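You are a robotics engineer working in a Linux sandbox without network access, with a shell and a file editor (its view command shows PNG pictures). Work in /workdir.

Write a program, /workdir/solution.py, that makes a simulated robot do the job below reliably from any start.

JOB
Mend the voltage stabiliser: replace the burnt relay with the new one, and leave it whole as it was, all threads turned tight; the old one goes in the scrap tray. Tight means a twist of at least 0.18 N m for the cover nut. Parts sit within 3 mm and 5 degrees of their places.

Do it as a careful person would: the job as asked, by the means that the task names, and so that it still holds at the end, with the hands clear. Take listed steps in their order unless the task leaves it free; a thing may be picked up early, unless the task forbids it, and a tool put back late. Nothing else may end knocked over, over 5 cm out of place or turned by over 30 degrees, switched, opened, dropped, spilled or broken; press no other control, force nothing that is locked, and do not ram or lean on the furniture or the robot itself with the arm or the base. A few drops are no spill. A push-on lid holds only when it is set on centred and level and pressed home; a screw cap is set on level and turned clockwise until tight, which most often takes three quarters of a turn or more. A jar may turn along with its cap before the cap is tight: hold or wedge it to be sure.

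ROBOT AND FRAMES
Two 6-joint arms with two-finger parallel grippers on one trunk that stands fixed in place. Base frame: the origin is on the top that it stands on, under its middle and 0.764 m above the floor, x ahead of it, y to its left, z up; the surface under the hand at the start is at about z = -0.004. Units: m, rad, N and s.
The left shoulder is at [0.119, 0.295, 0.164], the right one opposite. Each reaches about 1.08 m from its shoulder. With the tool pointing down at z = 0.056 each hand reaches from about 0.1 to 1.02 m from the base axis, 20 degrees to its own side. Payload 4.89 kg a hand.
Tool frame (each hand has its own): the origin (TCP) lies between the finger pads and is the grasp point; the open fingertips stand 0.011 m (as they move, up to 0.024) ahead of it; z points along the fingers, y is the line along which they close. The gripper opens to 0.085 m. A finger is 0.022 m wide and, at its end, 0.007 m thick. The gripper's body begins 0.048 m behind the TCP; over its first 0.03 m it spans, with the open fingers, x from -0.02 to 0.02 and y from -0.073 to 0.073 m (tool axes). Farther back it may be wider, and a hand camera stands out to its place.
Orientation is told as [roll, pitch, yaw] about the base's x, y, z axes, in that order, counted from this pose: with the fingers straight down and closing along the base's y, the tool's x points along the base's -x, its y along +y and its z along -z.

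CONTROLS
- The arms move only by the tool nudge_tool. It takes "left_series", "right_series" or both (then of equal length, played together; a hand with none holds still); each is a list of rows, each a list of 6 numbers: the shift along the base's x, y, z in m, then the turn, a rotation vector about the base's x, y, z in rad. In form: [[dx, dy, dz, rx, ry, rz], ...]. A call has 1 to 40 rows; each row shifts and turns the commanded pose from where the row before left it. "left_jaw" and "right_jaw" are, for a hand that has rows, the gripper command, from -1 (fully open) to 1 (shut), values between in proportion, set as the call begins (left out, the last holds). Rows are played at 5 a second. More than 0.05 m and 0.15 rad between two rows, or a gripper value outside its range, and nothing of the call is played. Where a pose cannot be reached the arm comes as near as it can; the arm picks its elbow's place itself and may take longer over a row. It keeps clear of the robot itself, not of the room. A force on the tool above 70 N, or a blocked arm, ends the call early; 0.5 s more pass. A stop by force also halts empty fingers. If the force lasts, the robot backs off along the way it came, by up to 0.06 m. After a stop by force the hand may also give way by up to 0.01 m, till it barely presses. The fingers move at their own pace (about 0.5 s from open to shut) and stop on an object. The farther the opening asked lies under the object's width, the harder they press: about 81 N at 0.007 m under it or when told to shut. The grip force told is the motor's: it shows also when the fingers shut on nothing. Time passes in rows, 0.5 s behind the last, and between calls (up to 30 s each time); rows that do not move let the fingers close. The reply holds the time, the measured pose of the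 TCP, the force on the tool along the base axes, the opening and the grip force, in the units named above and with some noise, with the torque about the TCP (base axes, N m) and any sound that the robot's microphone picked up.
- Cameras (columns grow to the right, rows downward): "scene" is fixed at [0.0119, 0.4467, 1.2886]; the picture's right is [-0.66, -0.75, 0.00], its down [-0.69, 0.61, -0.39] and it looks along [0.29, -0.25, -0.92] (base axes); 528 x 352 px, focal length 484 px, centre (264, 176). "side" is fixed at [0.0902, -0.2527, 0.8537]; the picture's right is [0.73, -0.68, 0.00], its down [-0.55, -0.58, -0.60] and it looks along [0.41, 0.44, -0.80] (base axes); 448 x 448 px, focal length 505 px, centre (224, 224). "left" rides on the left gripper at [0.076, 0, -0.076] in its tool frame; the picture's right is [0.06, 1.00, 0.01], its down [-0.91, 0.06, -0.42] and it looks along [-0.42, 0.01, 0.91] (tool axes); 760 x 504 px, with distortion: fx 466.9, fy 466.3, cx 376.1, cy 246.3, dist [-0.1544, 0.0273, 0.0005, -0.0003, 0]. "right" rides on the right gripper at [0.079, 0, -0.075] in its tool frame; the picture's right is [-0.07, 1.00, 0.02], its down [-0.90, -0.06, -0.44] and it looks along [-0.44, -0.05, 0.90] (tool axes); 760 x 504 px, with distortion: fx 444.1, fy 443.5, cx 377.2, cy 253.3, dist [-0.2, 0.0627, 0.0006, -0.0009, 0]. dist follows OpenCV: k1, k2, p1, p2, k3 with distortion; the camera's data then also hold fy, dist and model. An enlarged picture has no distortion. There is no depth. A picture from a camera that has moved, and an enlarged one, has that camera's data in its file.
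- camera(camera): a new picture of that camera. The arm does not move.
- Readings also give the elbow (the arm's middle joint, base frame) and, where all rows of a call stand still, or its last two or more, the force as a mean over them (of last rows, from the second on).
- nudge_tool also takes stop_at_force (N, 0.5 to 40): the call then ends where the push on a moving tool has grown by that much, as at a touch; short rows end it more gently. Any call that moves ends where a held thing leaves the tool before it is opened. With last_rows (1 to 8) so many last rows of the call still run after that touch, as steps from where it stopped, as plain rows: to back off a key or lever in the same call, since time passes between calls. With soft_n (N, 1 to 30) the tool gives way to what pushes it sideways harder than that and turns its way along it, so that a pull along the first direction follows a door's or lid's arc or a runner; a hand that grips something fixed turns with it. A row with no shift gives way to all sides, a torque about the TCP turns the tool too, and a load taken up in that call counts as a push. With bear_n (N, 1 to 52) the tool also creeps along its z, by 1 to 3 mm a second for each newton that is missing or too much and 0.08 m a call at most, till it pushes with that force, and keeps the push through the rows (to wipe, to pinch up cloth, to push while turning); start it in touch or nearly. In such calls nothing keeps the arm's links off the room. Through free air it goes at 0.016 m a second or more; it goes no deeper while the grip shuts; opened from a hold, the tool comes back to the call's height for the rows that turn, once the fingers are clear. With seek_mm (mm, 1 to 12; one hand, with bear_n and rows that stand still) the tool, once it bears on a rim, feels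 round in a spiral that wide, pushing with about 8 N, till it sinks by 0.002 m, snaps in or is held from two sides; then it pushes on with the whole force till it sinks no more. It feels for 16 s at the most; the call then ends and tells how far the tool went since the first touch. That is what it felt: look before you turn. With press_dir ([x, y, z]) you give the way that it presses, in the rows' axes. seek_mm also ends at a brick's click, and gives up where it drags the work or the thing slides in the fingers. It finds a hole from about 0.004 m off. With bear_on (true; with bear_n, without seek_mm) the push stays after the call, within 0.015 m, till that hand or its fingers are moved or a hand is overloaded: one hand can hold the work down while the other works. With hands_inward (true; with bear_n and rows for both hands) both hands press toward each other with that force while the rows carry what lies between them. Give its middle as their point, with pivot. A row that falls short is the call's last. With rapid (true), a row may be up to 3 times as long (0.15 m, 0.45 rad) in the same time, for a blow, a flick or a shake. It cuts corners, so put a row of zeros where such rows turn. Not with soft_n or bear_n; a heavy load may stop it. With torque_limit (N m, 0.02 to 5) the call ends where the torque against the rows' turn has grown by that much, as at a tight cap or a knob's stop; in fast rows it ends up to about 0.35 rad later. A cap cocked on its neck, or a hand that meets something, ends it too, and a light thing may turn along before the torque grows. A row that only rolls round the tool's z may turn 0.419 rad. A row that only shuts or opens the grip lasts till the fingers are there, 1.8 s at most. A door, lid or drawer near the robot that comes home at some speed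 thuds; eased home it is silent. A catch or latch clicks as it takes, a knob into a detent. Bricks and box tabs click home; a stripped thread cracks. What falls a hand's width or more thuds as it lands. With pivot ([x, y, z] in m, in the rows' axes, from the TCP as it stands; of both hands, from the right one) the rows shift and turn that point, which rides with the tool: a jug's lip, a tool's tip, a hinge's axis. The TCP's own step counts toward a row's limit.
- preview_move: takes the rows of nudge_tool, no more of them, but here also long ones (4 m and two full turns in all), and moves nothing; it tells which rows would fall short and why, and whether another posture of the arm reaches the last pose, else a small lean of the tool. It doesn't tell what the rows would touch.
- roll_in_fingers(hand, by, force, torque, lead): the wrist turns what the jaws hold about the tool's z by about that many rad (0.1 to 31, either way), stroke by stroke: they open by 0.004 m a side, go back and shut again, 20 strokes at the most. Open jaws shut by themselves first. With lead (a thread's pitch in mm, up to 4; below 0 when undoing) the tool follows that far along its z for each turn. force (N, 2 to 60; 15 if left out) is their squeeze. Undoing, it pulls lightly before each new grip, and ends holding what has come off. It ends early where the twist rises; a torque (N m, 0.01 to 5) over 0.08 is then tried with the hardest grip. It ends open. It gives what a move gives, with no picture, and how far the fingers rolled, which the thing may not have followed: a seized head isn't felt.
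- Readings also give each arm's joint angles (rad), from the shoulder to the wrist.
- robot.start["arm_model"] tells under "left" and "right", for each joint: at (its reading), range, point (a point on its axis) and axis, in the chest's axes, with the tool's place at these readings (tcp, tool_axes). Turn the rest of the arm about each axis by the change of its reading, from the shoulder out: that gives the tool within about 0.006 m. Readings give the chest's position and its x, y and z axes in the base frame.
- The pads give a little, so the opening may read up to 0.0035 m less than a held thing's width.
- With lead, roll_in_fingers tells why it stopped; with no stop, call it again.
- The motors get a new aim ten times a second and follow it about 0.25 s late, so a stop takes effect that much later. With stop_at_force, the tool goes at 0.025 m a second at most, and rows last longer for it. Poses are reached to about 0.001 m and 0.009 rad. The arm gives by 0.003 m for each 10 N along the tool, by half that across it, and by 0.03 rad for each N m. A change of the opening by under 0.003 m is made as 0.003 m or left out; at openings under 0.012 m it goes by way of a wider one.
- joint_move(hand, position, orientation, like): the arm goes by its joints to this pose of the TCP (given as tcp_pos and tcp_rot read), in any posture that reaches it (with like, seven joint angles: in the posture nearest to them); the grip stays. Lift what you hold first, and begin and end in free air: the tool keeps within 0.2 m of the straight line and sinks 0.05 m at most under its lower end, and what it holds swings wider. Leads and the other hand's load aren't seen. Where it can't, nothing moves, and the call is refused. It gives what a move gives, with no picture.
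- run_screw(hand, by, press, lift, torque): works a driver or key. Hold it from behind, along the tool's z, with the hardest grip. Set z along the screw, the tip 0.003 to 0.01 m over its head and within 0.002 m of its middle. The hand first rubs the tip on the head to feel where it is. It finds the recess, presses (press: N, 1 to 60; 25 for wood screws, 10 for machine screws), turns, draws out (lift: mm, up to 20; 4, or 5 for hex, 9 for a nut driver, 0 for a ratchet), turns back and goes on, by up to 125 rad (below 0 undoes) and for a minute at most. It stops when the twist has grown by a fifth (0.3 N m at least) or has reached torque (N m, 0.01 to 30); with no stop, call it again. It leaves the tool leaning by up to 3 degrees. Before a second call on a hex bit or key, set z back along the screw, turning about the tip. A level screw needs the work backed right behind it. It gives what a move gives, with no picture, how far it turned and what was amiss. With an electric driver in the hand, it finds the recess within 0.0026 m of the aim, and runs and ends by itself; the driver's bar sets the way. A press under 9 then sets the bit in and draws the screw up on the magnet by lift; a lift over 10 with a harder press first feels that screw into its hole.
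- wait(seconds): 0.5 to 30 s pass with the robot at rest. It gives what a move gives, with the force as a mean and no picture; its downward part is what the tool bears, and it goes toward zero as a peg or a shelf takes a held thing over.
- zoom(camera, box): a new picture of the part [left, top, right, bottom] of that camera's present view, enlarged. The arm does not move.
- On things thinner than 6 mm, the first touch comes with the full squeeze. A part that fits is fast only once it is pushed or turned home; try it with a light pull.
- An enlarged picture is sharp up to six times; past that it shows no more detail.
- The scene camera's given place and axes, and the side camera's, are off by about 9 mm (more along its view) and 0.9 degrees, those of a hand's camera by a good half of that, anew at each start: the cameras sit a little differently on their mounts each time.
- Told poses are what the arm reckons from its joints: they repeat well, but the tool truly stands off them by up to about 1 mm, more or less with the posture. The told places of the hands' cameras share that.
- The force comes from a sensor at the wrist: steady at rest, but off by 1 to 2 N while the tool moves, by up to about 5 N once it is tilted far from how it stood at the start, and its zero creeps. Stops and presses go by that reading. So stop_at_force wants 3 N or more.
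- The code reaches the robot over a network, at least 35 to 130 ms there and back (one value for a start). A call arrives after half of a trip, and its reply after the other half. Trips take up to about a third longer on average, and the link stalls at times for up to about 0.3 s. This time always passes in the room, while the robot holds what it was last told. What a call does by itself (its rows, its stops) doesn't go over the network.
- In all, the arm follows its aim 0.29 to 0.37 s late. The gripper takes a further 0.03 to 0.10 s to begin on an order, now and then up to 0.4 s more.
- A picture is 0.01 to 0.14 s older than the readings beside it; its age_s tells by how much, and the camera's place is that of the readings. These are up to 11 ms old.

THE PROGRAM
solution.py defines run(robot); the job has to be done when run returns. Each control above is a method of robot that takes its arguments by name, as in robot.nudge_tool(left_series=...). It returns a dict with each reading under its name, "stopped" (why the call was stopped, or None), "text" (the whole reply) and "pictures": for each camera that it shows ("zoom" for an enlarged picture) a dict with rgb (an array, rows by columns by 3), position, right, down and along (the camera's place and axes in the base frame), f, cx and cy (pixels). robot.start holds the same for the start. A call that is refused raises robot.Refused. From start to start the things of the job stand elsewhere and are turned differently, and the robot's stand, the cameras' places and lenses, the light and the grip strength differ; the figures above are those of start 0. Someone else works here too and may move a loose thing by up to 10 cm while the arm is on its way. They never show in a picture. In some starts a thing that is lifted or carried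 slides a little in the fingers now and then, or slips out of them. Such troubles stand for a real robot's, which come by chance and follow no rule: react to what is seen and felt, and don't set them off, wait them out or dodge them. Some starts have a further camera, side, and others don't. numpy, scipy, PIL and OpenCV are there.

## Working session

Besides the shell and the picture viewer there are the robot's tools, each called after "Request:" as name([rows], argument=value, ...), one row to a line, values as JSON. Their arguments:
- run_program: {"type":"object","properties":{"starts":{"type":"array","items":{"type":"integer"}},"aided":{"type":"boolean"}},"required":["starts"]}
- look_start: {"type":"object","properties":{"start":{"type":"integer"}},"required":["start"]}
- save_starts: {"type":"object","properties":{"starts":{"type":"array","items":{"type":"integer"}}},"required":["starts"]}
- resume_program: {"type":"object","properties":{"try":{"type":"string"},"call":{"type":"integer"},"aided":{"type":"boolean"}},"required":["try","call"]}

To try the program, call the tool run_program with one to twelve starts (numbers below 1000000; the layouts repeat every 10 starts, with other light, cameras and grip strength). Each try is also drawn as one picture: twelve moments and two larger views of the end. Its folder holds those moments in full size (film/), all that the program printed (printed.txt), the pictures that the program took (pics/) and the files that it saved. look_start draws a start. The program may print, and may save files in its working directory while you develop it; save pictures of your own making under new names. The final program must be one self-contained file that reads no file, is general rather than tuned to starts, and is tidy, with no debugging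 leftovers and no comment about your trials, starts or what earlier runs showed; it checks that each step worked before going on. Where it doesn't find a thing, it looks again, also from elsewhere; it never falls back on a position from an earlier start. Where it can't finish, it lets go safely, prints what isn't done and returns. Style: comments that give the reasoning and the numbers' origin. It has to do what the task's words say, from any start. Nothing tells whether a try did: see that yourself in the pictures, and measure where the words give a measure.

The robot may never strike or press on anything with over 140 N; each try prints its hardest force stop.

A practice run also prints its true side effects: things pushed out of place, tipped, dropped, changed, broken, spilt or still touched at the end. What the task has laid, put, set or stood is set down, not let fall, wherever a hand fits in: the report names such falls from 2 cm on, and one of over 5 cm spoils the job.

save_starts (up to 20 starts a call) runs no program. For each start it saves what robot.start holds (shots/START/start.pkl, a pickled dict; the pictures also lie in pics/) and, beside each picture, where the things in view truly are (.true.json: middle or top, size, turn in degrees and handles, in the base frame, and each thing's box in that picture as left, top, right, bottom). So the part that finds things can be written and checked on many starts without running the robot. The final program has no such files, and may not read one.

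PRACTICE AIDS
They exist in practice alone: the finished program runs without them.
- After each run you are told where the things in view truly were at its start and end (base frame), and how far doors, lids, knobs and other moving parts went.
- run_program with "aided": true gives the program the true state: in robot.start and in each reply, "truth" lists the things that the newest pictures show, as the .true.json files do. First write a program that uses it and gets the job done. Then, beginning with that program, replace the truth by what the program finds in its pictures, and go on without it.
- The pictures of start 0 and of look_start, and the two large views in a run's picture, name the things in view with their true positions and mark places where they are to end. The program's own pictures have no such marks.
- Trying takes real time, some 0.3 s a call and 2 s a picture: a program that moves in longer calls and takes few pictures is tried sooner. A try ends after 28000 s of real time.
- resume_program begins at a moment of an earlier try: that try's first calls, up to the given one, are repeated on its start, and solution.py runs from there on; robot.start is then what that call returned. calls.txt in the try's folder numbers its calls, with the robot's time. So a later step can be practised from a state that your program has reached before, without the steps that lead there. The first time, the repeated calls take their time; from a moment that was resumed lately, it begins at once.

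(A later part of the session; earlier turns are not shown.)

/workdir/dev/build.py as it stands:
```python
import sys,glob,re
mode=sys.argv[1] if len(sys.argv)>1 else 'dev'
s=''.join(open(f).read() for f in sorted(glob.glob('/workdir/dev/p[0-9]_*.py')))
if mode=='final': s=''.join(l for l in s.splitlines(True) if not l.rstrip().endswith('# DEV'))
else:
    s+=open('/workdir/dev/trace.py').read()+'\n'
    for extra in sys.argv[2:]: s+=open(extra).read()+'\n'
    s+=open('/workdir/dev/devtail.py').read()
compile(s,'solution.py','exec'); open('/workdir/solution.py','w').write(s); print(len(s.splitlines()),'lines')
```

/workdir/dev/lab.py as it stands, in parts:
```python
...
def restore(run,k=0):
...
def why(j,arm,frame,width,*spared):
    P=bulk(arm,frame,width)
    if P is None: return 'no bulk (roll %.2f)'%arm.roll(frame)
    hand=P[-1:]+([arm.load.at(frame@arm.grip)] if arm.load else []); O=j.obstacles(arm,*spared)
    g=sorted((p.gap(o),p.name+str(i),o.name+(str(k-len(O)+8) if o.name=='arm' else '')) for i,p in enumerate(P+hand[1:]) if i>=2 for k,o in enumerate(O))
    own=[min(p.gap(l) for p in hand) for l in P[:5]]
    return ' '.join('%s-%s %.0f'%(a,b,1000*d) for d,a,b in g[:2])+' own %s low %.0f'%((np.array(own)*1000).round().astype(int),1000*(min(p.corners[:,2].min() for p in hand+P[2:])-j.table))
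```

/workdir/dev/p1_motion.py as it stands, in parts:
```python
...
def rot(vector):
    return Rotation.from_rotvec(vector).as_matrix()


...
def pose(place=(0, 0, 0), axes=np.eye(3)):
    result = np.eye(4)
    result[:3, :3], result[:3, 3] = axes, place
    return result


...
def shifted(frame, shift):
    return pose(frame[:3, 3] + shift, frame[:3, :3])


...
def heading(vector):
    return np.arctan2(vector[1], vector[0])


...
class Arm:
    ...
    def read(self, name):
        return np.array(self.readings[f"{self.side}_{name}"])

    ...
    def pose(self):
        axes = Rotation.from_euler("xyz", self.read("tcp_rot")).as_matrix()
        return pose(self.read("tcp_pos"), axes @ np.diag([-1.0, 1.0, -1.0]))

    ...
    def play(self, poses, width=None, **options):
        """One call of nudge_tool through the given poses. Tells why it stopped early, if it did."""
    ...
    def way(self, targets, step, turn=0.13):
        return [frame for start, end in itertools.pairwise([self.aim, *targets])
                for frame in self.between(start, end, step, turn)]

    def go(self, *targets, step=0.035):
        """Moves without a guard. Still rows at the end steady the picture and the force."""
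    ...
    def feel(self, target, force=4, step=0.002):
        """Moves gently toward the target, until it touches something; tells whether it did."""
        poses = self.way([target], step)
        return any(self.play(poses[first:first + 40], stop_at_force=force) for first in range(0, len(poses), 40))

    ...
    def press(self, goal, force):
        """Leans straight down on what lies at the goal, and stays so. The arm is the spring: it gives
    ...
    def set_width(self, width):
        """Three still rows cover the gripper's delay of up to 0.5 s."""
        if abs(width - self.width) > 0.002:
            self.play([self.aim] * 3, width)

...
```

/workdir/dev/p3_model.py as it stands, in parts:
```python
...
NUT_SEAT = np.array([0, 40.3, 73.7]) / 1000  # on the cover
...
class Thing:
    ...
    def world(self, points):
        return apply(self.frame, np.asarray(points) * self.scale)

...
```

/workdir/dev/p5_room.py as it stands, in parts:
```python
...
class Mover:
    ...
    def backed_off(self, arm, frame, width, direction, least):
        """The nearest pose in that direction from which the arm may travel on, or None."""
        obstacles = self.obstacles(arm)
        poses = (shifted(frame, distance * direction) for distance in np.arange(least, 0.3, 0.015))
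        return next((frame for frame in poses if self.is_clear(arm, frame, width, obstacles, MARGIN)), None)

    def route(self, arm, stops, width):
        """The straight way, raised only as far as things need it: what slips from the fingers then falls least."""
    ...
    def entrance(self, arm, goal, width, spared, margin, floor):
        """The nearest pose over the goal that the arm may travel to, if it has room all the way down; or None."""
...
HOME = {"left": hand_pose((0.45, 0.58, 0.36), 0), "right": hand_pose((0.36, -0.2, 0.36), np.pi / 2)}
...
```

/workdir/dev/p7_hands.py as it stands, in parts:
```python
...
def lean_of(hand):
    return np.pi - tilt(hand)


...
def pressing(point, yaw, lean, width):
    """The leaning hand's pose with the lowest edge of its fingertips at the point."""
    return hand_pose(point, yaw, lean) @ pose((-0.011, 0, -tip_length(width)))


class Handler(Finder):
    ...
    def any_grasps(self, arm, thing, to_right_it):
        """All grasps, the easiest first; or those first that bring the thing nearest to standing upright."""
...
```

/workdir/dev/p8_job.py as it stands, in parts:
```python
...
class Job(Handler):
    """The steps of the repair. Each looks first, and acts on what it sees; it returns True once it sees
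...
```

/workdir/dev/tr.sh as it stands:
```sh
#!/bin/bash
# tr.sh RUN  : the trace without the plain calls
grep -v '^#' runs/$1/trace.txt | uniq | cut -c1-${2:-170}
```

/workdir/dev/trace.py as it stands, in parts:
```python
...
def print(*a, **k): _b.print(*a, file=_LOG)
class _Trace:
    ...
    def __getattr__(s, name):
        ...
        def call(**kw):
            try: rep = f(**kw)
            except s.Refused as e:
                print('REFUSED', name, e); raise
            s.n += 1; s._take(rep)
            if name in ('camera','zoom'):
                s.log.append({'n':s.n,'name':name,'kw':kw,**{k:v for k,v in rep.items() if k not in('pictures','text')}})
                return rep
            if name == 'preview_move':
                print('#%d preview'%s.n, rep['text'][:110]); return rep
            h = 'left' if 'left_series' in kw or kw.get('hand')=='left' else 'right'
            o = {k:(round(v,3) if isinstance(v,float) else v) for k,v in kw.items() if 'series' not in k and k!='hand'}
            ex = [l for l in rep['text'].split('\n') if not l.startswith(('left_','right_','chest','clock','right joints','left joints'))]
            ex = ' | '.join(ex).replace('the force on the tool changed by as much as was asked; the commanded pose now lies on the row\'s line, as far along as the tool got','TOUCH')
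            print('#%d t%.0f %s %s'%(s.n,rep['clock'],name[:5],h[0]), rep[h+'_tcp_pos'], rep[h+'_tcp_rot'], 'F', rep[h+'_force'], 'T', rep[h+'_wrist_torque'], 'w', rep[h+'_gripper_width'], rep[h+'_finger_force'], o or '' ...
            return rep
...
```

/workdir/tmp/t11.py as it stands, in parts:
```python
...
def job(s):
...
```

```bash
cd /workdir; c() { sed 's/nudge //; s/right_//g; s/left_//g; s/stopped in row/row/; s/; the commanded pose is now the measured one//' | cut -c1-${1:-240}; }; for s in 1 2 7 8; do echo "--- $s"; grep twists runs/020_start$s/trace.txt; done; awk '/grip nut/,/twists/' runs/020_start7/trace.txt | grep -v "preview\|'right_jaw': 0.106" | c 190 | sed -n '6,30p'; echo; awk '/grip nut/,/twists/' runs/020_start1/trace.txt | grep -v "preview\|'right_jaw': 0.106" | c 190 | sed -n '7,10p;20,28p'
```

```text
--- 1
   twists 0.01 [0.07 0.13] gap 0.0
   twists 0.01 [0.13 0.38 0.31 0.3  0.25 0.81] gap 0.0
--- 2
   twists 0.01 [0.35 0.45] gap 0.0
--- 7
   twists 0.01 [0.   0.01] gap 0.0
   twists 0.0 [0.21 0.33 0.26 0.26 0.18 0.16 0.21 0.31 0.36] gap 0.0
--- 8
   twists 0.02 [0.18 0.46 0.55] gap 0.0
#456 t865 l [0.387, 0.1573, 0.1068] [0.002, -0.747, -1.166] F [1.7, -2.5, 1.7] T [0.41, 0.23, -0.1] w 0.0 40.4 {'stop_at_force': 6} 
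#457 t867 l [0.3869, 0.1571, 0.102] [0.002, -0.747, -1.166] F [1.8, -2.0, 3.0] T [0.45, 0.24, -0.11] w 0.0 39.8 {'stop_at_force': 4} row 5 (left hand): TOUCH
#458 t869 l [0.3878, 0.1562, 0.1018] [0.007, -0.751, -1.171] F [0.8, 1.8, 14.8] T [0.47, 0.26, -0.14] w 0.0 39.7  
#459 t870 l [0.3878, 0.1561, 0.1017] [0.009, -0.752, -1.171] F [-0.5, 2.4, 20.9] T [0.4, 0.26, -0.13] w 0.0 40.0  
#460 t872 r [0.4666, 0.0777, 0.1188] [-0.007, 0.002, 1.569] F [0.3, 0.0, 1.0] T [0.01, 0.05, 0.01] w 0.0235 50.2 {'stop_at_force': 6} 
#461 t874 r [0.4665, 0.0776, 0.114] [-0.007, 0.002, 1.569] F [0.0, -0.9, 0.7] T [0.09, 0.06, 0.01] w 0.0235 49.9 {'stop_at_force': 4} row 6 (right hand): TOUCH
#462 t891 r [0.4656, 0.0779, 0.1092] [0.005, 0.002, 1.548] F [0.1, -4.5, 7.9] T [-0.05, 0.06, 0.01] w 0.0232 49.4 {'bear_n': 8, 'seek_mm': 4} the right tool went since the first touch: [-0.0
#463 t892 r [0.4656, 0.0779, 0.1092] [0.005, 0.004, 1.565] F [1.2, -3.5, 3.6] T [-0.02, 0.05, 0.0] w 0.0232 49.0  
#465 t900 r [0.4655, 0.0778, 0.108] [0.0, -0.002, -0.4] F [0.4, 0.1, 0.1] T [0.0, 0.01, 0.02] w 0.024 18.2 {'torque_limit': 0.2, 'jaw': 0.497} 
#467 t907 r [0.4651, 0.0778, 0.1083] [0.002, 0.002, -0.403] F [-0.3, 0.1, 0.7] T [0.05, -0.02, 0.01] w 0.024 18.2 {'torque_limit': 0.2, 'jaw': 0.497} 
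#469 t915 r [0.4652, 0.0775, 0.1074] [-0.002, 0.002, -0.407] F [0.2, 0.4, 0.4] T [-0.04, 0.05, 0.01] w 0.024 17.2 {'torque_limit': 0.2, 'jaw': 0.497} 
#471 t923 r [0.4651, 0.0776, 0.1072] [0.002, 0.005, -0.409] F [-0.4, 0.5, 0.9] T [0.01, 0.01, 0.02] w 0.024 17.4 {'torque_limit': 0.2, 'jaw': 0.497} 
#473 t930 r [0.4652, 0.0777, 0.1065] [-0.005, 0.0, -0.407] F [-0.6, 0.4, 1.5] T [0.0, -0.04, 0.03] w 0.0235 17.9 {'torque_limit': 0.2, 'jaw': 0.497} 
#475 t938 r [0.465, 0.0773, 0.1053] [-0.002, 0.0, -0.41] F [-0.5, 0.1, 0.8] T [0.06, -0.03, 0.01] w 0.024 17.6 {'torque_limit': 0.2, 'jaw': 0.497} 
#477 t946 r [0.4653, 0.0774, 0.105] [-0.002, 0.0, -0.412] F [-0.6, 0.2, 0.8] T [0.0, -0.02, 0.0] w 0.0235 18.2 {'torque_limit': 0.2, 'jaw': 0.497} 
#479 t954 r [0.4652, 0.0772, 0.1042] [0.002, 0.002, -0.416] F [-3.1, -2.0, 1.0] T [0.0, -0.01, 0.01] w 0.024 17.1 {'torque_limit': 0.2, 'jaw': 0.497} 
#481 t962 r [0.4652, 0.0776, 0.1035] [0.003, 0.003, -0.408] F [-1.2, 3.2, 0.1] T [-0.11, -0.01, 0.01] w 0.0232 19.1 {'torque_limit': 0.2, 'jaw': 0.497} 
#483 t969 r [0.4655, 0.0772, 0.1031] [0.002, 0.0, -0.41] F [0.1, 0.2, 0.1] T [0.02, 0.0, 0.01] w 0.024 17.7 {'torque_limit': 0.2, 'jaw': 0.497} 
#485 t975 r [0.4657, 0.0769, 0.1031] [0.0, -0.001, -3.049] F [-0.2, 0.7, 0.7] T [-0.04, -0.02, 0.01] w 0.0235 49.6 {'jaw': 1.0} 
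#486 t977 r [0.4657, 0.0769, 0.103] [0.002, -0.002, 2.927] F [-0.5, -0.8, 0.4] T [0.1, 0.0, 0.02] w 0.0235 49.4 {'jaw': 1.0} 
   twists 0.01 [0.   0.01] gap 0.0

#383 t705 l [0.3463, 0.1809, 0.0954] [0.0, -0.754, -1.333] F [2.1, -1.0, -0.8] T [0.0, 0.13, -0.19] w 0.0 31.6 {'stop_at_force': 4} row 5 (left hand): TOUCH
#384 t707 l [0.3472, 0.1806, 0.0951] [0.002, -0.757, -1.335] F [-1.3, 1.3, 12.4] T [-0.09, 0.2, -0.25] w 0.0 31.6  
#385 t708 l [0.3473, 0.1804, 0.095] [0.003, -0.757, -1.337] F [-1.6, 3.6, 15.3] T [-0.13, 0.18, -0.24] w 0.0 32.4  
#386 t710 r [0.4406, 0.1184, 0.1136] [0.002, 0.0, 1.569] F [0.6, 0.2, 0.2] T [-0.01, 0.09, 0.03] w 0.0248 42.2 {'stop_at_force': 6} 
#404 t777 r [0.4407, 0.1184, 0.0981] [0.002, 0.002, -0.363] F [-2.9, -0.8, 0.7] T [0.04, -0.02, 0.03] w 0.0248 20.0 {'torque_limit': 0.2, 'jaw': 0.479} 
#406 t785 r [0.4407, 0.1184, 0.0971] [-0.004, 0.0, -0.36] F [0.3, -1.2, 1.2] T [0.06, 0.14, 0.02] w 0.0245 19.7 {'torque_limit': 0.2, 'jaw': 0.479} 
#408 t791 r [0.4415, 0.118, 0.0975] [-0.002, 0.0, -2.981] F [2.5, 2.1, 0.4] T [-0.6, -0.04, 0.08] w 0.0248 41.5 {'jaw': 1.0} 
#409 t793 r [0.4416, 0.1176, 0.0975] [-0.002, 0.0, 3.0] F [1.3, 0.9, 0.3] T [-0.63, 0.13, 0.14] w 0.0248 41.6 {'jaw': 1.0} 
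   twists 0.01 [0.07 0.13] gap 0.0
```

View /workdir/runs/020_start7/film.png

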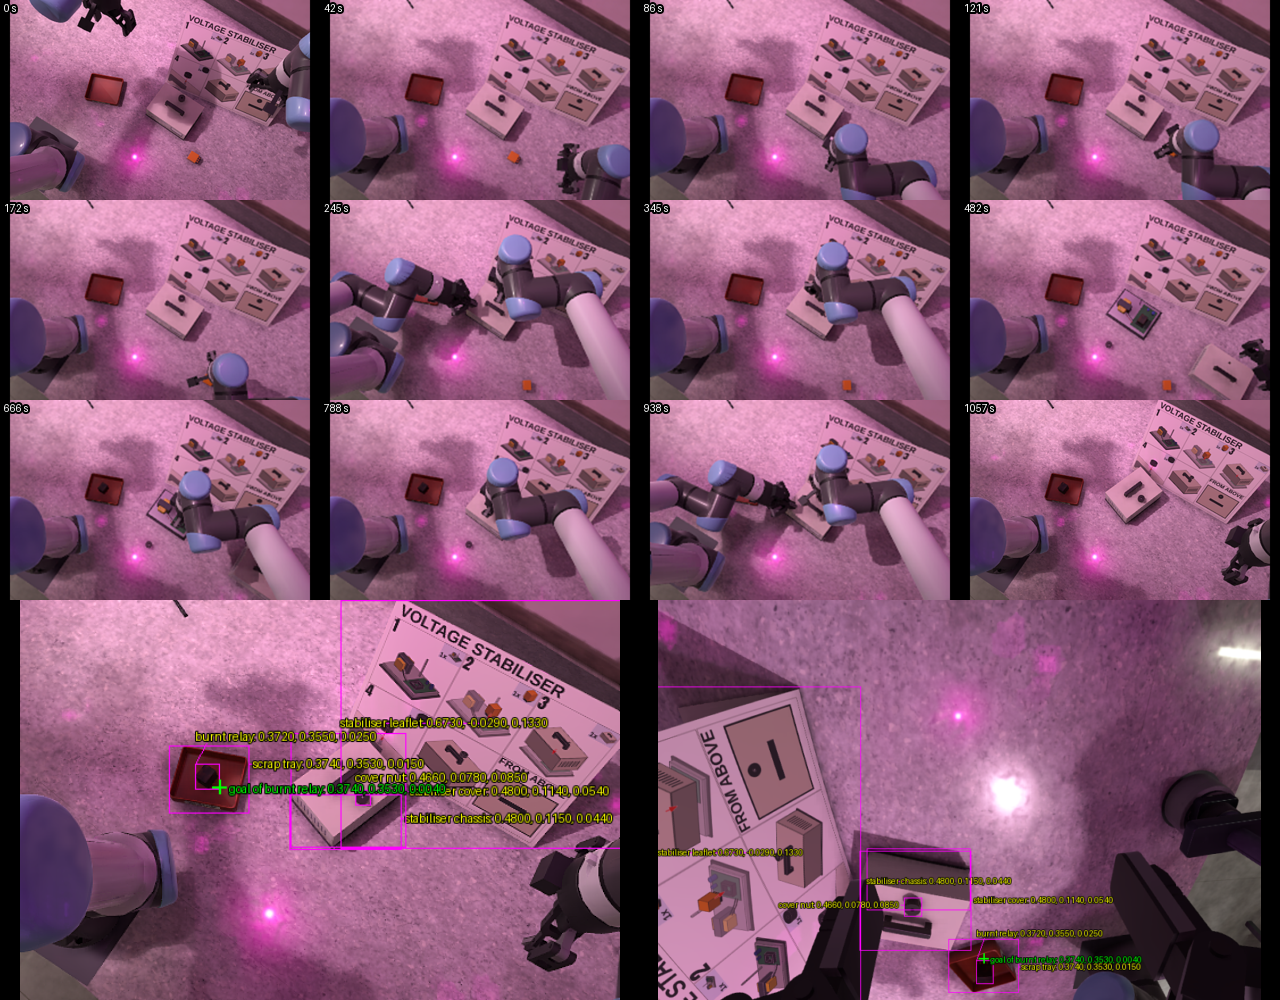

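```bash
cd /workdir && python - <<'E'
s=open('dev/trace.py').read()
s=s.replace("o or '', ex)","o or '', ex, ('OTHER %s' % f2) if np.linalg.norm(f2 := rep[('right' if h == 'left' else 'left') + '_force']) > 5 else '')")
open('dev/trace.py','w').write(s)
E
cat > dev/exp8.py <<'E'
def run(robot):
    j = Job(robot); L, R = j.left, j.right
    say = lambda t: _b.print(t, 'L', L.read('force'), L.read('tcp_pos'), 'R', R.read('force'), R.read('wrist_torque')[2], (j.readings.get('stopped') or '')[:30])
    say('start')
    L.go(shifted(L.pose, 0.02*Z), step=0.005); say('up')
    L.press(shifted(L.pose, -0.02*Z), 20); say('pressed')
    for k in range(3):
        j.readings.update(robot.wait(seconds=15)); say('wait')
    R.set_width(0); say('shut')
    R.feel(shifted(R.aim, 0.01*Z)); say('touch')
    R.set_width(0.038); R.go(shifted(R.aim, 0.05*Z)); say('moved')
    R.set_width(0.0); R.feel(shifted(R.aim, -0.05*Z), step=0.005); say('touch')
    R.play([R.aim] * 3, bear_n=8, seek_mm=1); say('seek')
E
python dev/build.py dev dev/exp8.py
```

```text
1631 lines
```

Request:
resume_program(try="020_start7", call=484)

```text
start 7: the program ran to its end; ended at 1057 s after 16 calls; force stops 0; side effects: st cover is still touched; st nut is still touched; picture: runs/021_start7/film.png
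truly, at the start (base frame, m): stabiliser chassis middle [0.428, 0.08, 0.044], turned -94.0 degrees; stabiliser cover middle [0.428, 0.08, 0.054], turned -94.0 degrees; new relay middle [0.321, -0.063, 0.013], turned -92.0 degrees; cover nut middle [0.467, 0.077, 0.087], turned 11.0 degrees; scrap top [0.373, 0.353, 0.004], turned -70.0 degrees; stabiliser leaflet middle [0.637, -0.025, 0.133], turned -84.0 degrees; scrap tray middle [0.373, 0.353, 0.015], turned -70.0 degrees
truly, at the end (base frame, m): stabiliser chassis middle [0.427, 0.081, 0.044], turned -97.0 degrees; stabiliser cover middle [0.428, 0.081, 0.054], turned -98.0 degrees; new relay middle [0.408, 0.042, 0.043], turned 85.0 degrees; cover nut middle [0.466, 0.076, 0.086], turned -25.0 degrees; scrap top [0.374, 0.353, 0.004], turned -70.0 degrees; stabiliser leaflet middle [0.637, -0.025, 0.133], turned -84.0 degrees; scrap tray middle [0.374, 0.353, 0.015], turned -70.0 degrees
start L [ 1.1 -1.9  3.1] [0.3879 0.156  0.1021] R [-0.4 -0.1 -0.3] 0.01 
up L [ 2.4 -2.6  1.6] [0.3875 0.156  0.1217] R [-0.3 -0.1  0.1] 0.01 
pressed L [-1.6  4.  21.1] [0.3882 0.1555 0.1018] R [-0.6 -0.5 -0.2] 0.01 
wait L [-1.2  2.6 21.2] [0.3882 0.1552 0.1018] R [-0.4 -0.4  0.1] 0.01 
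wait L [-1.   1.9 21.2] [0.3882 0.155  0.1018] R [-0.3 -0.2  0.2] 0.01 
wait L [-0.7  1.3 21.4] [0.3884 0.1547 0.1018] R [-0.5 -0.2  0. ] 0.01 
shut L [-0.8  1.1 21.5] [0.3884 0.1546 0.1017] R [ 0.8 -2.9  0.8] 0.0 
touch L [ 1.  -1.   4.2] [0.3883 0.1547 0.102 ] R [-0.8 -0.1  0.5] -0.01 stopped in row 3 (right hand):
moved L [ 1.4 -1.2  3.7] [0.3884 0.1547 0.102 ] R [ 0.  -0.3  0.2] 0.0 
touch L [ 1.5 -1.2  2.6] [0.3883 0.1547 0.102 ] R [-0.2 -0.3  1.5] 0.01 stopped in row 9 (right hand):
seek L [ 1.4 -1.2  2.4] [0.3883 0.1547 0.1021] R [-2.8  0.4 10. ] -0.02
```

```bash
cd /workdir && c() { sed 's/nudge //; s/right_//g; s/left_//g; s/stopped in row/row/; s/; the commanded pose is now the measured one//; s/ T \[[^]]*\]//' | cut -c1-${1:-240}; }; for s in 3 4 9; do echo "--- $s"; grep -B4 -A1 -m1 "Beginning" runs/020_start$s/trace.txt | c 150; done; echo --- 6; grep -A14 -m2 "refit new" runs/020_start6/trace.txt | c 130 | head -24; echo --- 8; dev/tr.sh 020_start8 125 | grep -B1 -A4 Beginning | head -50; grep -B2 "slipped out" runs/020_start8/trace.txt | c 200
```

```text
--- 3
#112 preview every row is in reach
#113 t176 r [0.3365, 0.2018, 0.228] [-0.003, -0.099, -0.508] F [0.5, -0.2, 0.1] w 0.0853 0.0  
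#114 t177 r [0.3365, 0.2018, 0.228] [-0.003, -0.099, -0.508] F [0.1, -0.2, 0.2] w 0.0385 0.0 {'jaw': 0.106} 
#115 t183 r [0.3893, 0.2099, 0.1462] [0.004, 0.002, 1.901] F [0.1, -0.8, 0.3] w 0.0385 0.1  
Beginning afresh: the left hand has no room to get there.
      at take_nut_off:1390 > reach_for_nut:1311 > hold_cover:1303 > approach:888
--- 4
   refit cover 0.86 306 @[426 -82  48] tilt 0 ERR [-1.2 -0.3 -0.2] yaw -0.5 truetilt 0
== done: take the cover off 365.4
#181 preview every row is in reach
#182 t373 r [0.2997, 0.2226, 0.2653] [-0.003, -0.398, 2.157] F [0.1, 0.1, 0.4] w 0.0853 0.1  
Beginning afresh: the camera couldn't get a view.
      at scrap_old_relay:1460 > look_round:963 > look_at:958
--- 9
   refit cover 0.83 242 @[206 121  42] tilt 0 ERR [-0.2  0.   0.1] yaw -0.5 truetilt 0
== done: take the cover off 422.2
#213 preview every row is in reach
#214 t429 r [0.3092, 0.3022, 0.2074] [0.0, -0.396, 2.072] F [0.1, -0.2, -0.3] w 0.0852 0.1  
Beginning afresh: the camera couldn't get a view.
      at scrap_old_relay:1460 > look_round:963 > look_at:958
--- 6
   refit new relay 0.77 174 @[ 187 -133    7] tilt 90 ERR [-0.2 -0.2  0.4] yaw 0.4 truetilt 90
#57 preview every row is in reach
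#58 t102 r [0.2016, -0.1364, 0.0987] [0.005, -0.401, -2.977] F [-0.1, 0.7, 0.7] w 0.0852 0.1  
#59 t103 r [0.2016, -0.1364, 0.0987] [0.005, -0.401, -2.977] F [-0.3, 0.7, 0.8] w 0.0504 0.0 {'jaw': -0.17} 
#60 t108 r [0.1867, -0.1276, 0.0676] [-0.002, 0.001, 1.49] F [0.7, 0.2, 1.3] w 0.0504 0.1  
   glance new relay 0.61 46 @[ 187 -133    7] tilt 90 ERR [-0.4  0.3  0.4] yaw 0.3 truetilt 90
#62 t111 r [0.1869, -0.1273, 0.0228] [-0.002, 0.001, 1.49] F [0.5, -0.3, 0.8] w 0.0504 0.0 {'stop_at_force': 6} 
#63 t112 r [0.1869, -0.1272, 0.023] [-0.003, 0.0, 1.492] F [1.5, 0.1, 0.2] w 0.0321 33.3 {'jaw': 1.0} 
#64 t114 r [0.1866, -0.1279, 0.0522] [-0.003, 0.001, 1.49] F [0.5, -0.1, -0.3] w 0.0321 33.6  
#65 preview every row is in reach
#66 t120 r [0.1995, -0.1406, 0.054] [-0.001, -0.004, 3.058] F [0.2, 0.1, -0.2] w 0.0321 33.7  
#67 t122 r [0.1994, -0.1404, 0.0281] [-0.001, 0.0, 3.065] F [-0.3, -0.1, 0.0] w 0.0321 33.8 {'stop_at_force': 6} 
#68 t123 r [0.1994, -0.1405, 0.0227] [-0.001, 0.0, 3.065] F [0.5, -0.3, 0.3] w 0.0321 33.1 {'stop_at_force': 4} row 6 (right hand)
#69 t125 r [0.1994, -0.1405, 0.0226] [-0.001, 0.0, 3.065] F [0.4, -0.6, -0.1] w 0.0507 0.0 {'jaw': -0.179} 
#70 t127 r [0.199, -0.1406, 0.0676] [-0.001, 0.0, 3.065] F [0.2, -0.6, 0.0] w 0.0507 0.0  
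--
   refit new relay 0.76 172 @[ 205 -141    7] tilt 90 ERR [0.2 0.2 0.4] yaw 0.1 truetilt 90
#82 preview every row is in reach
#83 t147 r [0.2319, -0.1747, 0.0867] [0.0, 0.25, -1.045] F [-0.2, -1.2, 1.0] w 0.0852 0.0  
#84 t148 r [0.2319, -0.1747, 0.0867] [0.0, 0.25, -1.045] F [-0.3, -1.1, 1.0] w 0.0504 0.0 {'jaw': -0.17} 
#85 t152 r [0.2, -0.1408, 0.0661] [0.004, 0.0, -0.086] F [0.1, -0.8, 1.0] w 0.0504 0.0  
   glance new relay 0.72 54 @[ 205 -141    7] tilt 90 ERR [0.1 0.2 0.4] yaw 0.4 truetilt 90
#87 t154 r [0.2001, -0.1409, 0.0212] [0.002, 0.002, -0.086] F [0.3, -0.5, 0.4] w 0.0504 0.0 {'stop_at_force': 6} 
#88 t156 r [0.2, -0.1409, 0.0214] [0.002, 0.0, -0.086] F [0.4, -0.9, 1.7] w 0.0321 33.8 {'jaw': 1.0} 
--- 8
   glance new relay 0.79 54 @[ 305 -128   12] tilt 90 ERR [ 0.2 -1.1 -0.2] yaw 0.1 truetilt 90
Beginning afresh: the new relay slipped out of the fingers.
      at stand_new_relay_up:1294 > stand_aside:1243 > put_aside:1236 > put_on_table:1151 > set_down:1132 > approach:886 > tra
   refit new relay 0.35 15 @[ 282 -122   30] tilt 25 ERR [-3.   4.  17.5] yaw -0.6 truetilt 90
   searched new relay 0.67 161 @[ 284 -126   12] tilt 90 ERR [-0.6  0.3 -0.2] yaw 0.6 truetilt 90
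   refit new relay 0.65 151 @[ 285 -126   12] tilt 90 ERR [-0.5  0.4 -0.2] yaw 0.8 truetilt 90
   glance new relay 0.91 67 @[ 284 -126   12] tilt 90 ERR [-0.6  0.1 -0.2] yaw 0.3 truetilt 90
Beginning afresh: the new relay slipped out of the fingers.
      at stand_new_relay_up:1294 > stand_aside:1243 > put_aside:1236 > put_on_table:1151 > set_down:1132 > approach:886 > tra
   refit new relay 0.08 -65 @[ 245 -129   47] tilt 24 ERR [ 22.9 -30.1  35.5] yaw -20.2 truetilt 90
   searched new relay 0.66 138 @[221 -99  12] tilt 90 ERR [-0.6  0.2 -0.2] yaw -0.6 truetilt 90
   refit new relay 0.73 182 @[221 -99  12] tilt 90 ERR [-0.6  0.1 -0.2] yaw -0.8 truetilt 90
--
   glance new relay 0.73 47 @[ 199 -101   20] tilt 0 ERR [-0.7  0.   0. ] yaw 0.3 truetilt 0
Beginning afresh: the new relay slipped out of the fingers.
      at plug_new_relay_in:1492 > fetch:1256 > take:1099 > withdraw:898 > go:194 > play:182
Beginning afresh: the right arm has no way out.
      at park:892
Beginning afresh: the right arm has no way out.
      at park:892
Beginning afresh: the right arm has no way out.
      at park:892
Beginning afresh: the right arm has no way out.
      at park:892
Beginning afresh: the right arm has no way out.
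      at park:892
Beginning afresh: the right arm has no way out.
      at park:892
   refit chassis 0.82 563 @[449  85  43] tilt 0 ERR [-0.   0.  -0.7] yaw -0.4 truetilt 0
   refit new relay 0.75 105 @[ 199 -101   20] tilt 0 ERR [ 0.1 -0.1  0. ] yaw -0.2 truetilt 0
   glance new relay 0.73 47 @[ 199 -101   20] tilt 0 ERR [-0.1 -0.2  0. ] yaw 0.3 truetilt 0
#61 preview every row is in reach
#62 t100 r [0.2836, -0.14, 0.061] [-0.003, -0.055, -1.122] F [-0.1, 0.6, -0.2] w 0.0 65.2  row 10 (right hand): the held thing left the tool
Beginning afresh: the new relay slipped out of the fingers.
--
#94 preview every row is in reach
#95 t166 r [0.2678, -0.1506, 0.0651] [0.004, -0.785, 2.208] F [0.9, -0.6, 1.5] w 0.0 72.9  row 22 (right hand): the held thing left the tool
Beginning afresh: the new relay slipped out of the fingers.
--
#364 t698 r [0.1998, -0.1011, 0.0401] [-0.002, -0.002, 2.084] F [0.0, 0.4, 0.6] w 0.0325 90.4 {'jaw': 1.0} 
#365 t700 r [0.1994, -0.1014, 0.07] [-0.002, -0.002, 2.084] F [0.6, 0.6, 0.9] w 0.0 72.9  row 5 (right hand): the held thing left the tool
Beginning afresh: the new relay slipped out of the fingers.
```

```bash
cd /workdir && grep -A22 "^#365 " runs/020_start8/trace.txt | grep "^#" | cut -c1-100 | head -8; cat > tmp/t13.py <<'E'
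__name__='x'; exec(open('/workdir/tmp/t11.py').read())
j=self=restore('runs/020_start3')
points = self.cover.world([(x, y, NUT_SEAT[2]) for x, y in ((-0.065, -0.045), (-0.068, -0.025), (0, -0.048),(0.03,-0.048))])
for i in (0,2,3):
  for turn in (-0.4,0,0.4,0.8):
    g=pressing(points[i], heading(self.cover.world(NUT_SEAT) - points[i]) + turn, 0.75, 0); o=j.entrance(j.left,g,0,[j.cover,j.chassis],0.01,0)
    print(i,turn,why(j,j.left,g,0,j.cover,j.chassis),None if o is None else (o[2,3].round(2),j.route(j.left,[o],0) is not None))
j=restore('runs/020_start8',3); a=j.right
for f in ([a.aim]+a.way([HOME['right']],0.03))[:4]: print(f[:3,3],why(j,a,f,a.width),j.backed_off(a,f,a.width,Z,0) is not None)
j=job(16); j.new.frame=pose((0.205+0.0217,-0.141,j.table+0.013),rot(np.radians(-5)*Z)@rot(-np.pi/2*Y)); a=j.right
for g in j.any_grasps(a,j.new,True)[:5]: print('%.0f'%np.degrees(lean_of(g)),why(j,a,g,0.05,j.new))
E
python tmp/t13.py
```

```text
#365 t700 nudge r [0.1994, -0.1014, 0.07] [-0.002, -0.002, 2.084] F [0.6, 0.6, 0.9] T [-0.06, 0.08, 
#366 t702 nudge r [0.1991, -0.1014, 0.0996] [-0.002, -0.002, 2.084] F [0.4, 0.2, 0.2] T [-0.01, 0.06
#367 t704 nudge r [0.1992, -0.1017, 0.1302] [-0.002, -0.002, 2.084] F [0.4, 0.1, 0.6] T [0.0, 0.05, 
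#368 t706 nudge r [0.1991, -0.1018, 0.1602] [-0.002, -0.002, 2.084] F [0.1, 0.1, 0.7] T [0.0, 0.01, 
#369 t707 nudge r [0.1991, -0.1016, 0.1905] [-0.002, -0.002, 2.084] F [0.4, 0.3, 0.6] T [0.0, 0.06, 
#370 t709 nudge r [0.1989, -0.1015, 0.2201] [-0.002, -0.002, 2.084] F [-0.1, 0.2, 0.6] T [0.02, -0.0
#371 t711 nudge r [0.1988, -0.1018, 0.2503] [-0.002, -0.002, 2.084] F [0.5, 0.4, 0.6] T [-0.03, 0.08
#372 t712 nudge r [0.199, -0.1016, 0.2804] [-0.002, -0.002, 2.084] F [0.1, 0.0, -0.2] T [0.01, 0.01,
0 -0.4 no bulk (roll 2.32) None
0 0 no bulk (roll 1.08) None
0 0.4 no bulk (roll -0.14) None
0 0.8 no bulk (roll -0.84) None
2 -0.4 no bulk (roll -0.21) None
2 0 hand7-burnt relay 23 hand7-hand 28 own [128 107  94  78  43] low 78 (np.float64(0.13), False)
2 0.4 hand7-hand 22 hand7-burnt relay 26 own [173 175 187 116  45] low 78 (np.float64(0.13), False)
2 0.8 hand7-hand 18 hand7-burnt relay 22 own [ 83 186 234 135  54] low 78 None
3 -0.4 hand7-burnt relay 22 hand7-hand 26 own [141 119  99  76  46] low 78 (np.float64(0.13), False)
3 0 hand7-burnt relay 18 hand7-hand 31 own [197 190 200 114  43] low 78 (np.float64(0.13), False)
3 0.4 arm5-arm5 11 hand7-burnt relay 14 own [101 213 240 135  54] low 78 None
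3 0.8 arm4-arm5 -35 arm5-arm5 -19 own [142  74 229 138  55] low 78 None
[ 0.2 -0.1  0.1] hand7-new relay 4 hand7-chassis 61 own [ 75 162 173 144  60] low 77 False
[ 0.21 -0.11  0.12] hand7-new relay 28 hand7-chassis 71 own [ 86 160 175 145  59] low 101 False
[ 0.23 -0.12  0.15] hand7-new relay 52 hand7-chassis 83 own [ 99 159 182 146  58] low 124 False
[ 0.24 -0.13  0.17] hand7-new relay 63 hand7-chassis 96 own [113 159 191 145  57] low 145 False
45 arm6-post 22 hand7-post 31 own [150 140  99  62  42] low 3
45 arm6-post 22 hand7-post 33 own [150 140  99  62  42] low 3
35 arm6-post 25 hand7-post 32 own [150 129  98  82  50] low 3
55 hand7-post 23 arm6-post 24 own [148 154 102 169  30] low -21
55 hand7-post 23 arm6-post 24 own [148 154 102 169  30] low 3
```

```bash
cd /workdir; wc -l dev/*.py; cat dev/p1_motion.py
```

```text
    76 dev/aided1.py
   141 dev/aided2.py
   100 dev/aided3.py
    37 dev/aidhead.py
    37 dev/aidhead0.py
    69 dev/base.py
     9 dev/build.py
    31 dev/devtail.py
    18 dev/ed.py
    33 dev/exp2.py
    40 dev/exp4.py
    14 dev/exp5.py
    17 dev/exp6.py
    18 dev/exp7.py
    13 dev/exp8.py
    89 dev/lab.py
    18 dev/layouts.py
    15 dev/mont.py
   243 dev/p1_motion.py
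   106 dev/p2_view.py
   152 dev/p3_model.py
   253 dev/p4_fit.py
   152 dev/p5_room.py
   119 dev/p6_eyes.py
   126 dev/p7_hands.py
   402 dev/p8_job.py
    32 dev/trace.py
    10 dev/tz.py
    16 dev/util.py
  2386 total
import contextlib
import functools
import itertools

import cv2
import numpy as np
from scipy import ndimage
from scipy.optimize import least_squares
from scipy.spatial import ConvexHull
from scipy.spatial.distance import cdist
from scipy.spatial.transform import Rotation

X, Y, Z = np.eye(3)
OPEN = 0.085


class Trouble(Exception):
    """A step did not work; it may work when it is begun afresh."""


# ---------------------------------------------------------------- geometry
# A pose is a 4 x 4 matrix, in the base frame unless its name says otherwise.

def rot(vector):
    return Rotation.from_rotvec(vector).as_matrix()


def turn_between(a, b):
    """The rotation vector, in base axes, that turns pose a into pose b."""
    return Rotation.from_matrix(b[:3, :3] @ a[:3, :3].T).as_rotvec()


def pose(place=(0, 0, 0), axes=np.eye(3)):
    result = np.eye(4)
    result[:3, :3], result[:3, 3] = axes, place
    return result


def inv(frame):
    return pose(-frame[:3, :3].T @ frame[:3, 3], frame[:3, :3].T)


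def apply(frame, points):
    return np.asarray(points, float) @ frame[:3, :3].T + frame[:3, 3]


def shifted(frame, shift):
    return pose(frame[:3, 3] + shift, frame[:3, :3])


def at_height(frame, z):
    return shifted(frame, (z - frame[2, 3]) * Z)


def level(x, y, z, yaw):
    return pose((x, y, z), rot(yaw * Z))


def heading(vector):
    return np.arctan2(vector[1], vector[0])


def tilt(frame):
    return np.arccos(np.clip(frame[2, 2], -1, 1))


def unit(vectors):
    return vectors / (np.linalg.norm(vectors, axis=-1, keepdims=True) + 1e-12)


def hand_pose(place, yaw, lean=0.0):
    """Fingers down, camera looking toward yaw; lean > 0 tips the hand to the camera's side."""
    return pose(place, rot(yaw * Z) @ rot(-lean * Y) @ np.diag([-1.0, 1.0, -1.0]))


def tip_length(width):
    """How far the fingertips stand ahead of the TCP: their links swing on an arc."""
    return np.interp(width, [0.025, 0.033, 0.045, 0.06, 0.085], [0.024, 0.0235, 0.0218, 0.0189, 0.011])


# -------------------------------------------------------------------- arms

class Arm:
    """One arm: moves it through poses and keeps track of the pose last commanded.

    Rows shift the commanded pose, which the joints miss by up to 1 mm. Steering from single
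    readings would add that miss a second time, so the command is tracked and only drawn toward
    the running mean of the readings.
    """

    def __init__(self, robot, side, readings):
        self.robot, self.side, self.readings = robot, side, readings
        model = robot.start["arm_model"][side]
        joints = np.array(model["point"]) + robot.start["chest position"]
        tcp = np.array(model["tcp"]) + robot.start["chest position"]
        across = np.array(model["axis"][1])
        self.base = joints[0]
        self.offsets = (joints[[1, 4, 5]] - self.base) @ across
        self.links = [np.linalg.norm(np.cross(joints[b] - joints[a], across)) for a, b in ((1, 3), (3, 4))]
        self.last_link = abs((tcp - joints[5]) @ model["axis"][5])
        self.hand_length = abs((tcp - joints[5]) @ model["axis"][6])
        self.aim, self.samples = self.pose, 1
        self.load = self.grip = None  # the thing that it carries, and that thing's pose in tool axes

    def read(self, name):
        return np.array(self.readings[f"{self.side}_{name}"])

    @property
    def pose(self):
        axes = Rotation.from_euler("xyz", self.read("tcp_rot")).as_matrix()
        return pose(self.read("tcp_pos"), axes @ np.diag([-1.0, 1.0, -1.0]))

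    @property
    def width(self):
        return float(self.read("gripper_width"))

    @property
    def holding(self):
        """The motor's force also shows on shut, empty fingers; nothing here is under 8 mm."""
        return self.read("finger_force") > 8 and self.width > 0.008

    def wrist(self, place, pointing):
        """Middle of the wrist, normal of the arm's plane and direction of the last link."""
        middle = place - self.hand_length * pointing
        reach = (middle - self.base)[:2]
        bearing = heading(reach) - np.arcsin(np.clip(self.offsets[2] / np.linalg.norm(reach), -1, 1))
        across = rot(bearing * Z) @ Y
        return middle, across, unit(np.cross(pointing, across))

    def roll(self, frame):
        """The last joint's angle about the tool's z; its stops are at +-3.05 rad."""
        link = self.wrist(frame[:3, 3], frame[:3, 2])[2]
        return np.arctan2(link @ frame[:3, 1], -link @ frame[:3, 0])

    def rolled(self, place, pointing, roll):
        link = self.wrist(place, pointing)[2]
        return pose(place, np.column_stack([-link, np.cross(link, pointing), pointing]) @ rot(roll * Z))

    def between(self, start, end, step=0.04, turn=0.13):
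        """Poses on the straight way. The last joint turns evenly, so it never meets its stop."""
        rolls = self.roll(start), self.roll(end)

        def poses(count):
            mixes = [(start * (1 - t) + end * t, rolls[0] * (1 - t) + rolls[1] * t)
                     for t in np.linspace(0, 1, count + 1)]
            return [self.rolled(mix[:3, 3], unit(mix[:3, 2]), roll) for mix, roll in mixes]

        fastest = 6 * max(np.linalg.norm(turn_between(a, b)) for a, b in itertools.pairwise(poses(6)))
        length = np.linalg.norm(end[:3, 3] - start[:3, 3])
        return poses(max(1, int(np.ceil(max(length / step, fastest / turn) - 1e-6))))[1:]

    def resync(self):
        self.aim, self.samples = self.pose, 1

    def rows(self, poses):
        return [np.r_[b[:3, 3] - a[:3, 3], turn_between(a, b)].round(6).tolist()
                for a, b in itertools.pairwise([self.aim] + poses)]

    def play(self, poses, width=None, **options):
        """One call of nudge_tool through the given poses. Tells why it stopped early, if it did."""
        options[f"{self.side}_series"] = self.rows(poses)
        if width is not None:
            options[f"{self.side}_jaw"] = float(np.clip(1 - 2 * width / OPEN, -1, 1))
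        try:
            self.readings.update(self.robot.nudge_tool(**options))
        except self.robot.Refused as refusal:
            raise Trouble(f"a move was refused: {refusal}") from refusal
        stopped = self.readings["stopped"]
        miss = self.pose[:3, 3] - poses[-1][:3, 3]
        free = np.linalg.norm(self.read("force")) < 3
        if stopped or "bear_n" in options or (free and np.linalg.norm(miss) > 0.004):
            self.resync()
        elif free:
            self.samples = min(self.samples + 1, 5)
            twist = turn_between(poses[-1], self.pose) / self.samples
            self.aim = pose(poses[-1][:3, 3] + miss / self.samples, rot(twist) @ poses[-1][:3, :3])
        else:
            self.aim = poses[-1]
        if self.load:
            self.load.frame = self.pose @ self.grip
            if not self.holding:
                raise Trouble(f"the {self.load.name} slipped out of the fingers")
        return stopped

    def way(self, targets, step, turn=0.13):
        return [frame for start, end in itertools.pairwise([self.aim, *targets])
                for frame in self.between(start, end, step, turn)]

    def go(self, *targets, step=0.035):
        """Moves without a guard. Still rows at the end steady the picture and the force."""
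        poses = self.way(targets, step)
        while poses:
            rows = poses[:38]
            stopped = self.play(rows + rows[-1:] * 2)
            # Fingers that cease to press on something are reported as having lost it; any other stop is trouble.
            if stopped and "left the tool" not in stopped:
                raise Trouble(stopped)
            poses = poses[np.argmin([np.linalg.norm(row - self.aim) for row in rows]) if stopped else len(rows):]

    def feel(self, target, force=4, step=0.002):
        """Moves gently toward the target, until it touches something; tells whether it did."""
        poses = self.way([target], step)
        return any(self.play(poses[first:first + 40], stop_at_force=force) for first in range(0, len(poses), 40))

    def lower(self, goal, early=0.005, late=0.008):
        """Sinks to a touch that is due within these distances of the goal; tells how far above the goal it came."""
        if not self.feel(shifted(goal, early * Z), force=6, step=0.005) and not self.feel(shifted(goal, -late * Z)):
            raise Trouble("there was nothing where a touch was due")
        return self.pose[2, 3] - goal[2, 3]

    def press(self, goal, force):
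        """Leans straight down on what lies at the goal, and stays so. The arm is the spring: it gives
        0.15 mm a newton in any direction and as much again along the tool."""
        self.go(self.aim)
        wanted = self.read("force")[2] + force
        if abs(self.lower(goal)) > 0.005:
            raise Trouble("the hand that was to hold the box came down on something else")
        give = 0.00015 * (Z + goal[2, 2] * goal[:3, 2])
        missing = force
        for _ in range(4):
            self.go(shifted(self.aim, -missing * give), step=0.002)
            missing = min(wanted - self.read("force")[2], 15)
            if missing < 3:
                return
        raise Trouble("the box gave way under the hand that was to hold it")

    def seek(self):
        """Lets what bears on a rim feel round for its opening."""
        if not self.play([self.aim] * 3, bear_n=8, seek_mm=4):
            self.aim = shifted(self.pose, -0.0024 * Z)  # without a stop, the command stays 8 N deep
            self.go(self.pose)

    def set_width(self, width):
        """Three still rows cover the gripper's delay of up to 0.5 s."""
        if abs(width - self.width) > 0.002:
            self.play([self.aim] * 3, width)

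    def reaches(self, targets):
        rows = self.rows(self.way(targets, 0.15, 0.5))
        try:
            return "every row is in reach" in self.robot.preview_move(**{f"{self.side}_series": rows})["text"]
        except self.robot.Refused:
            return False
```

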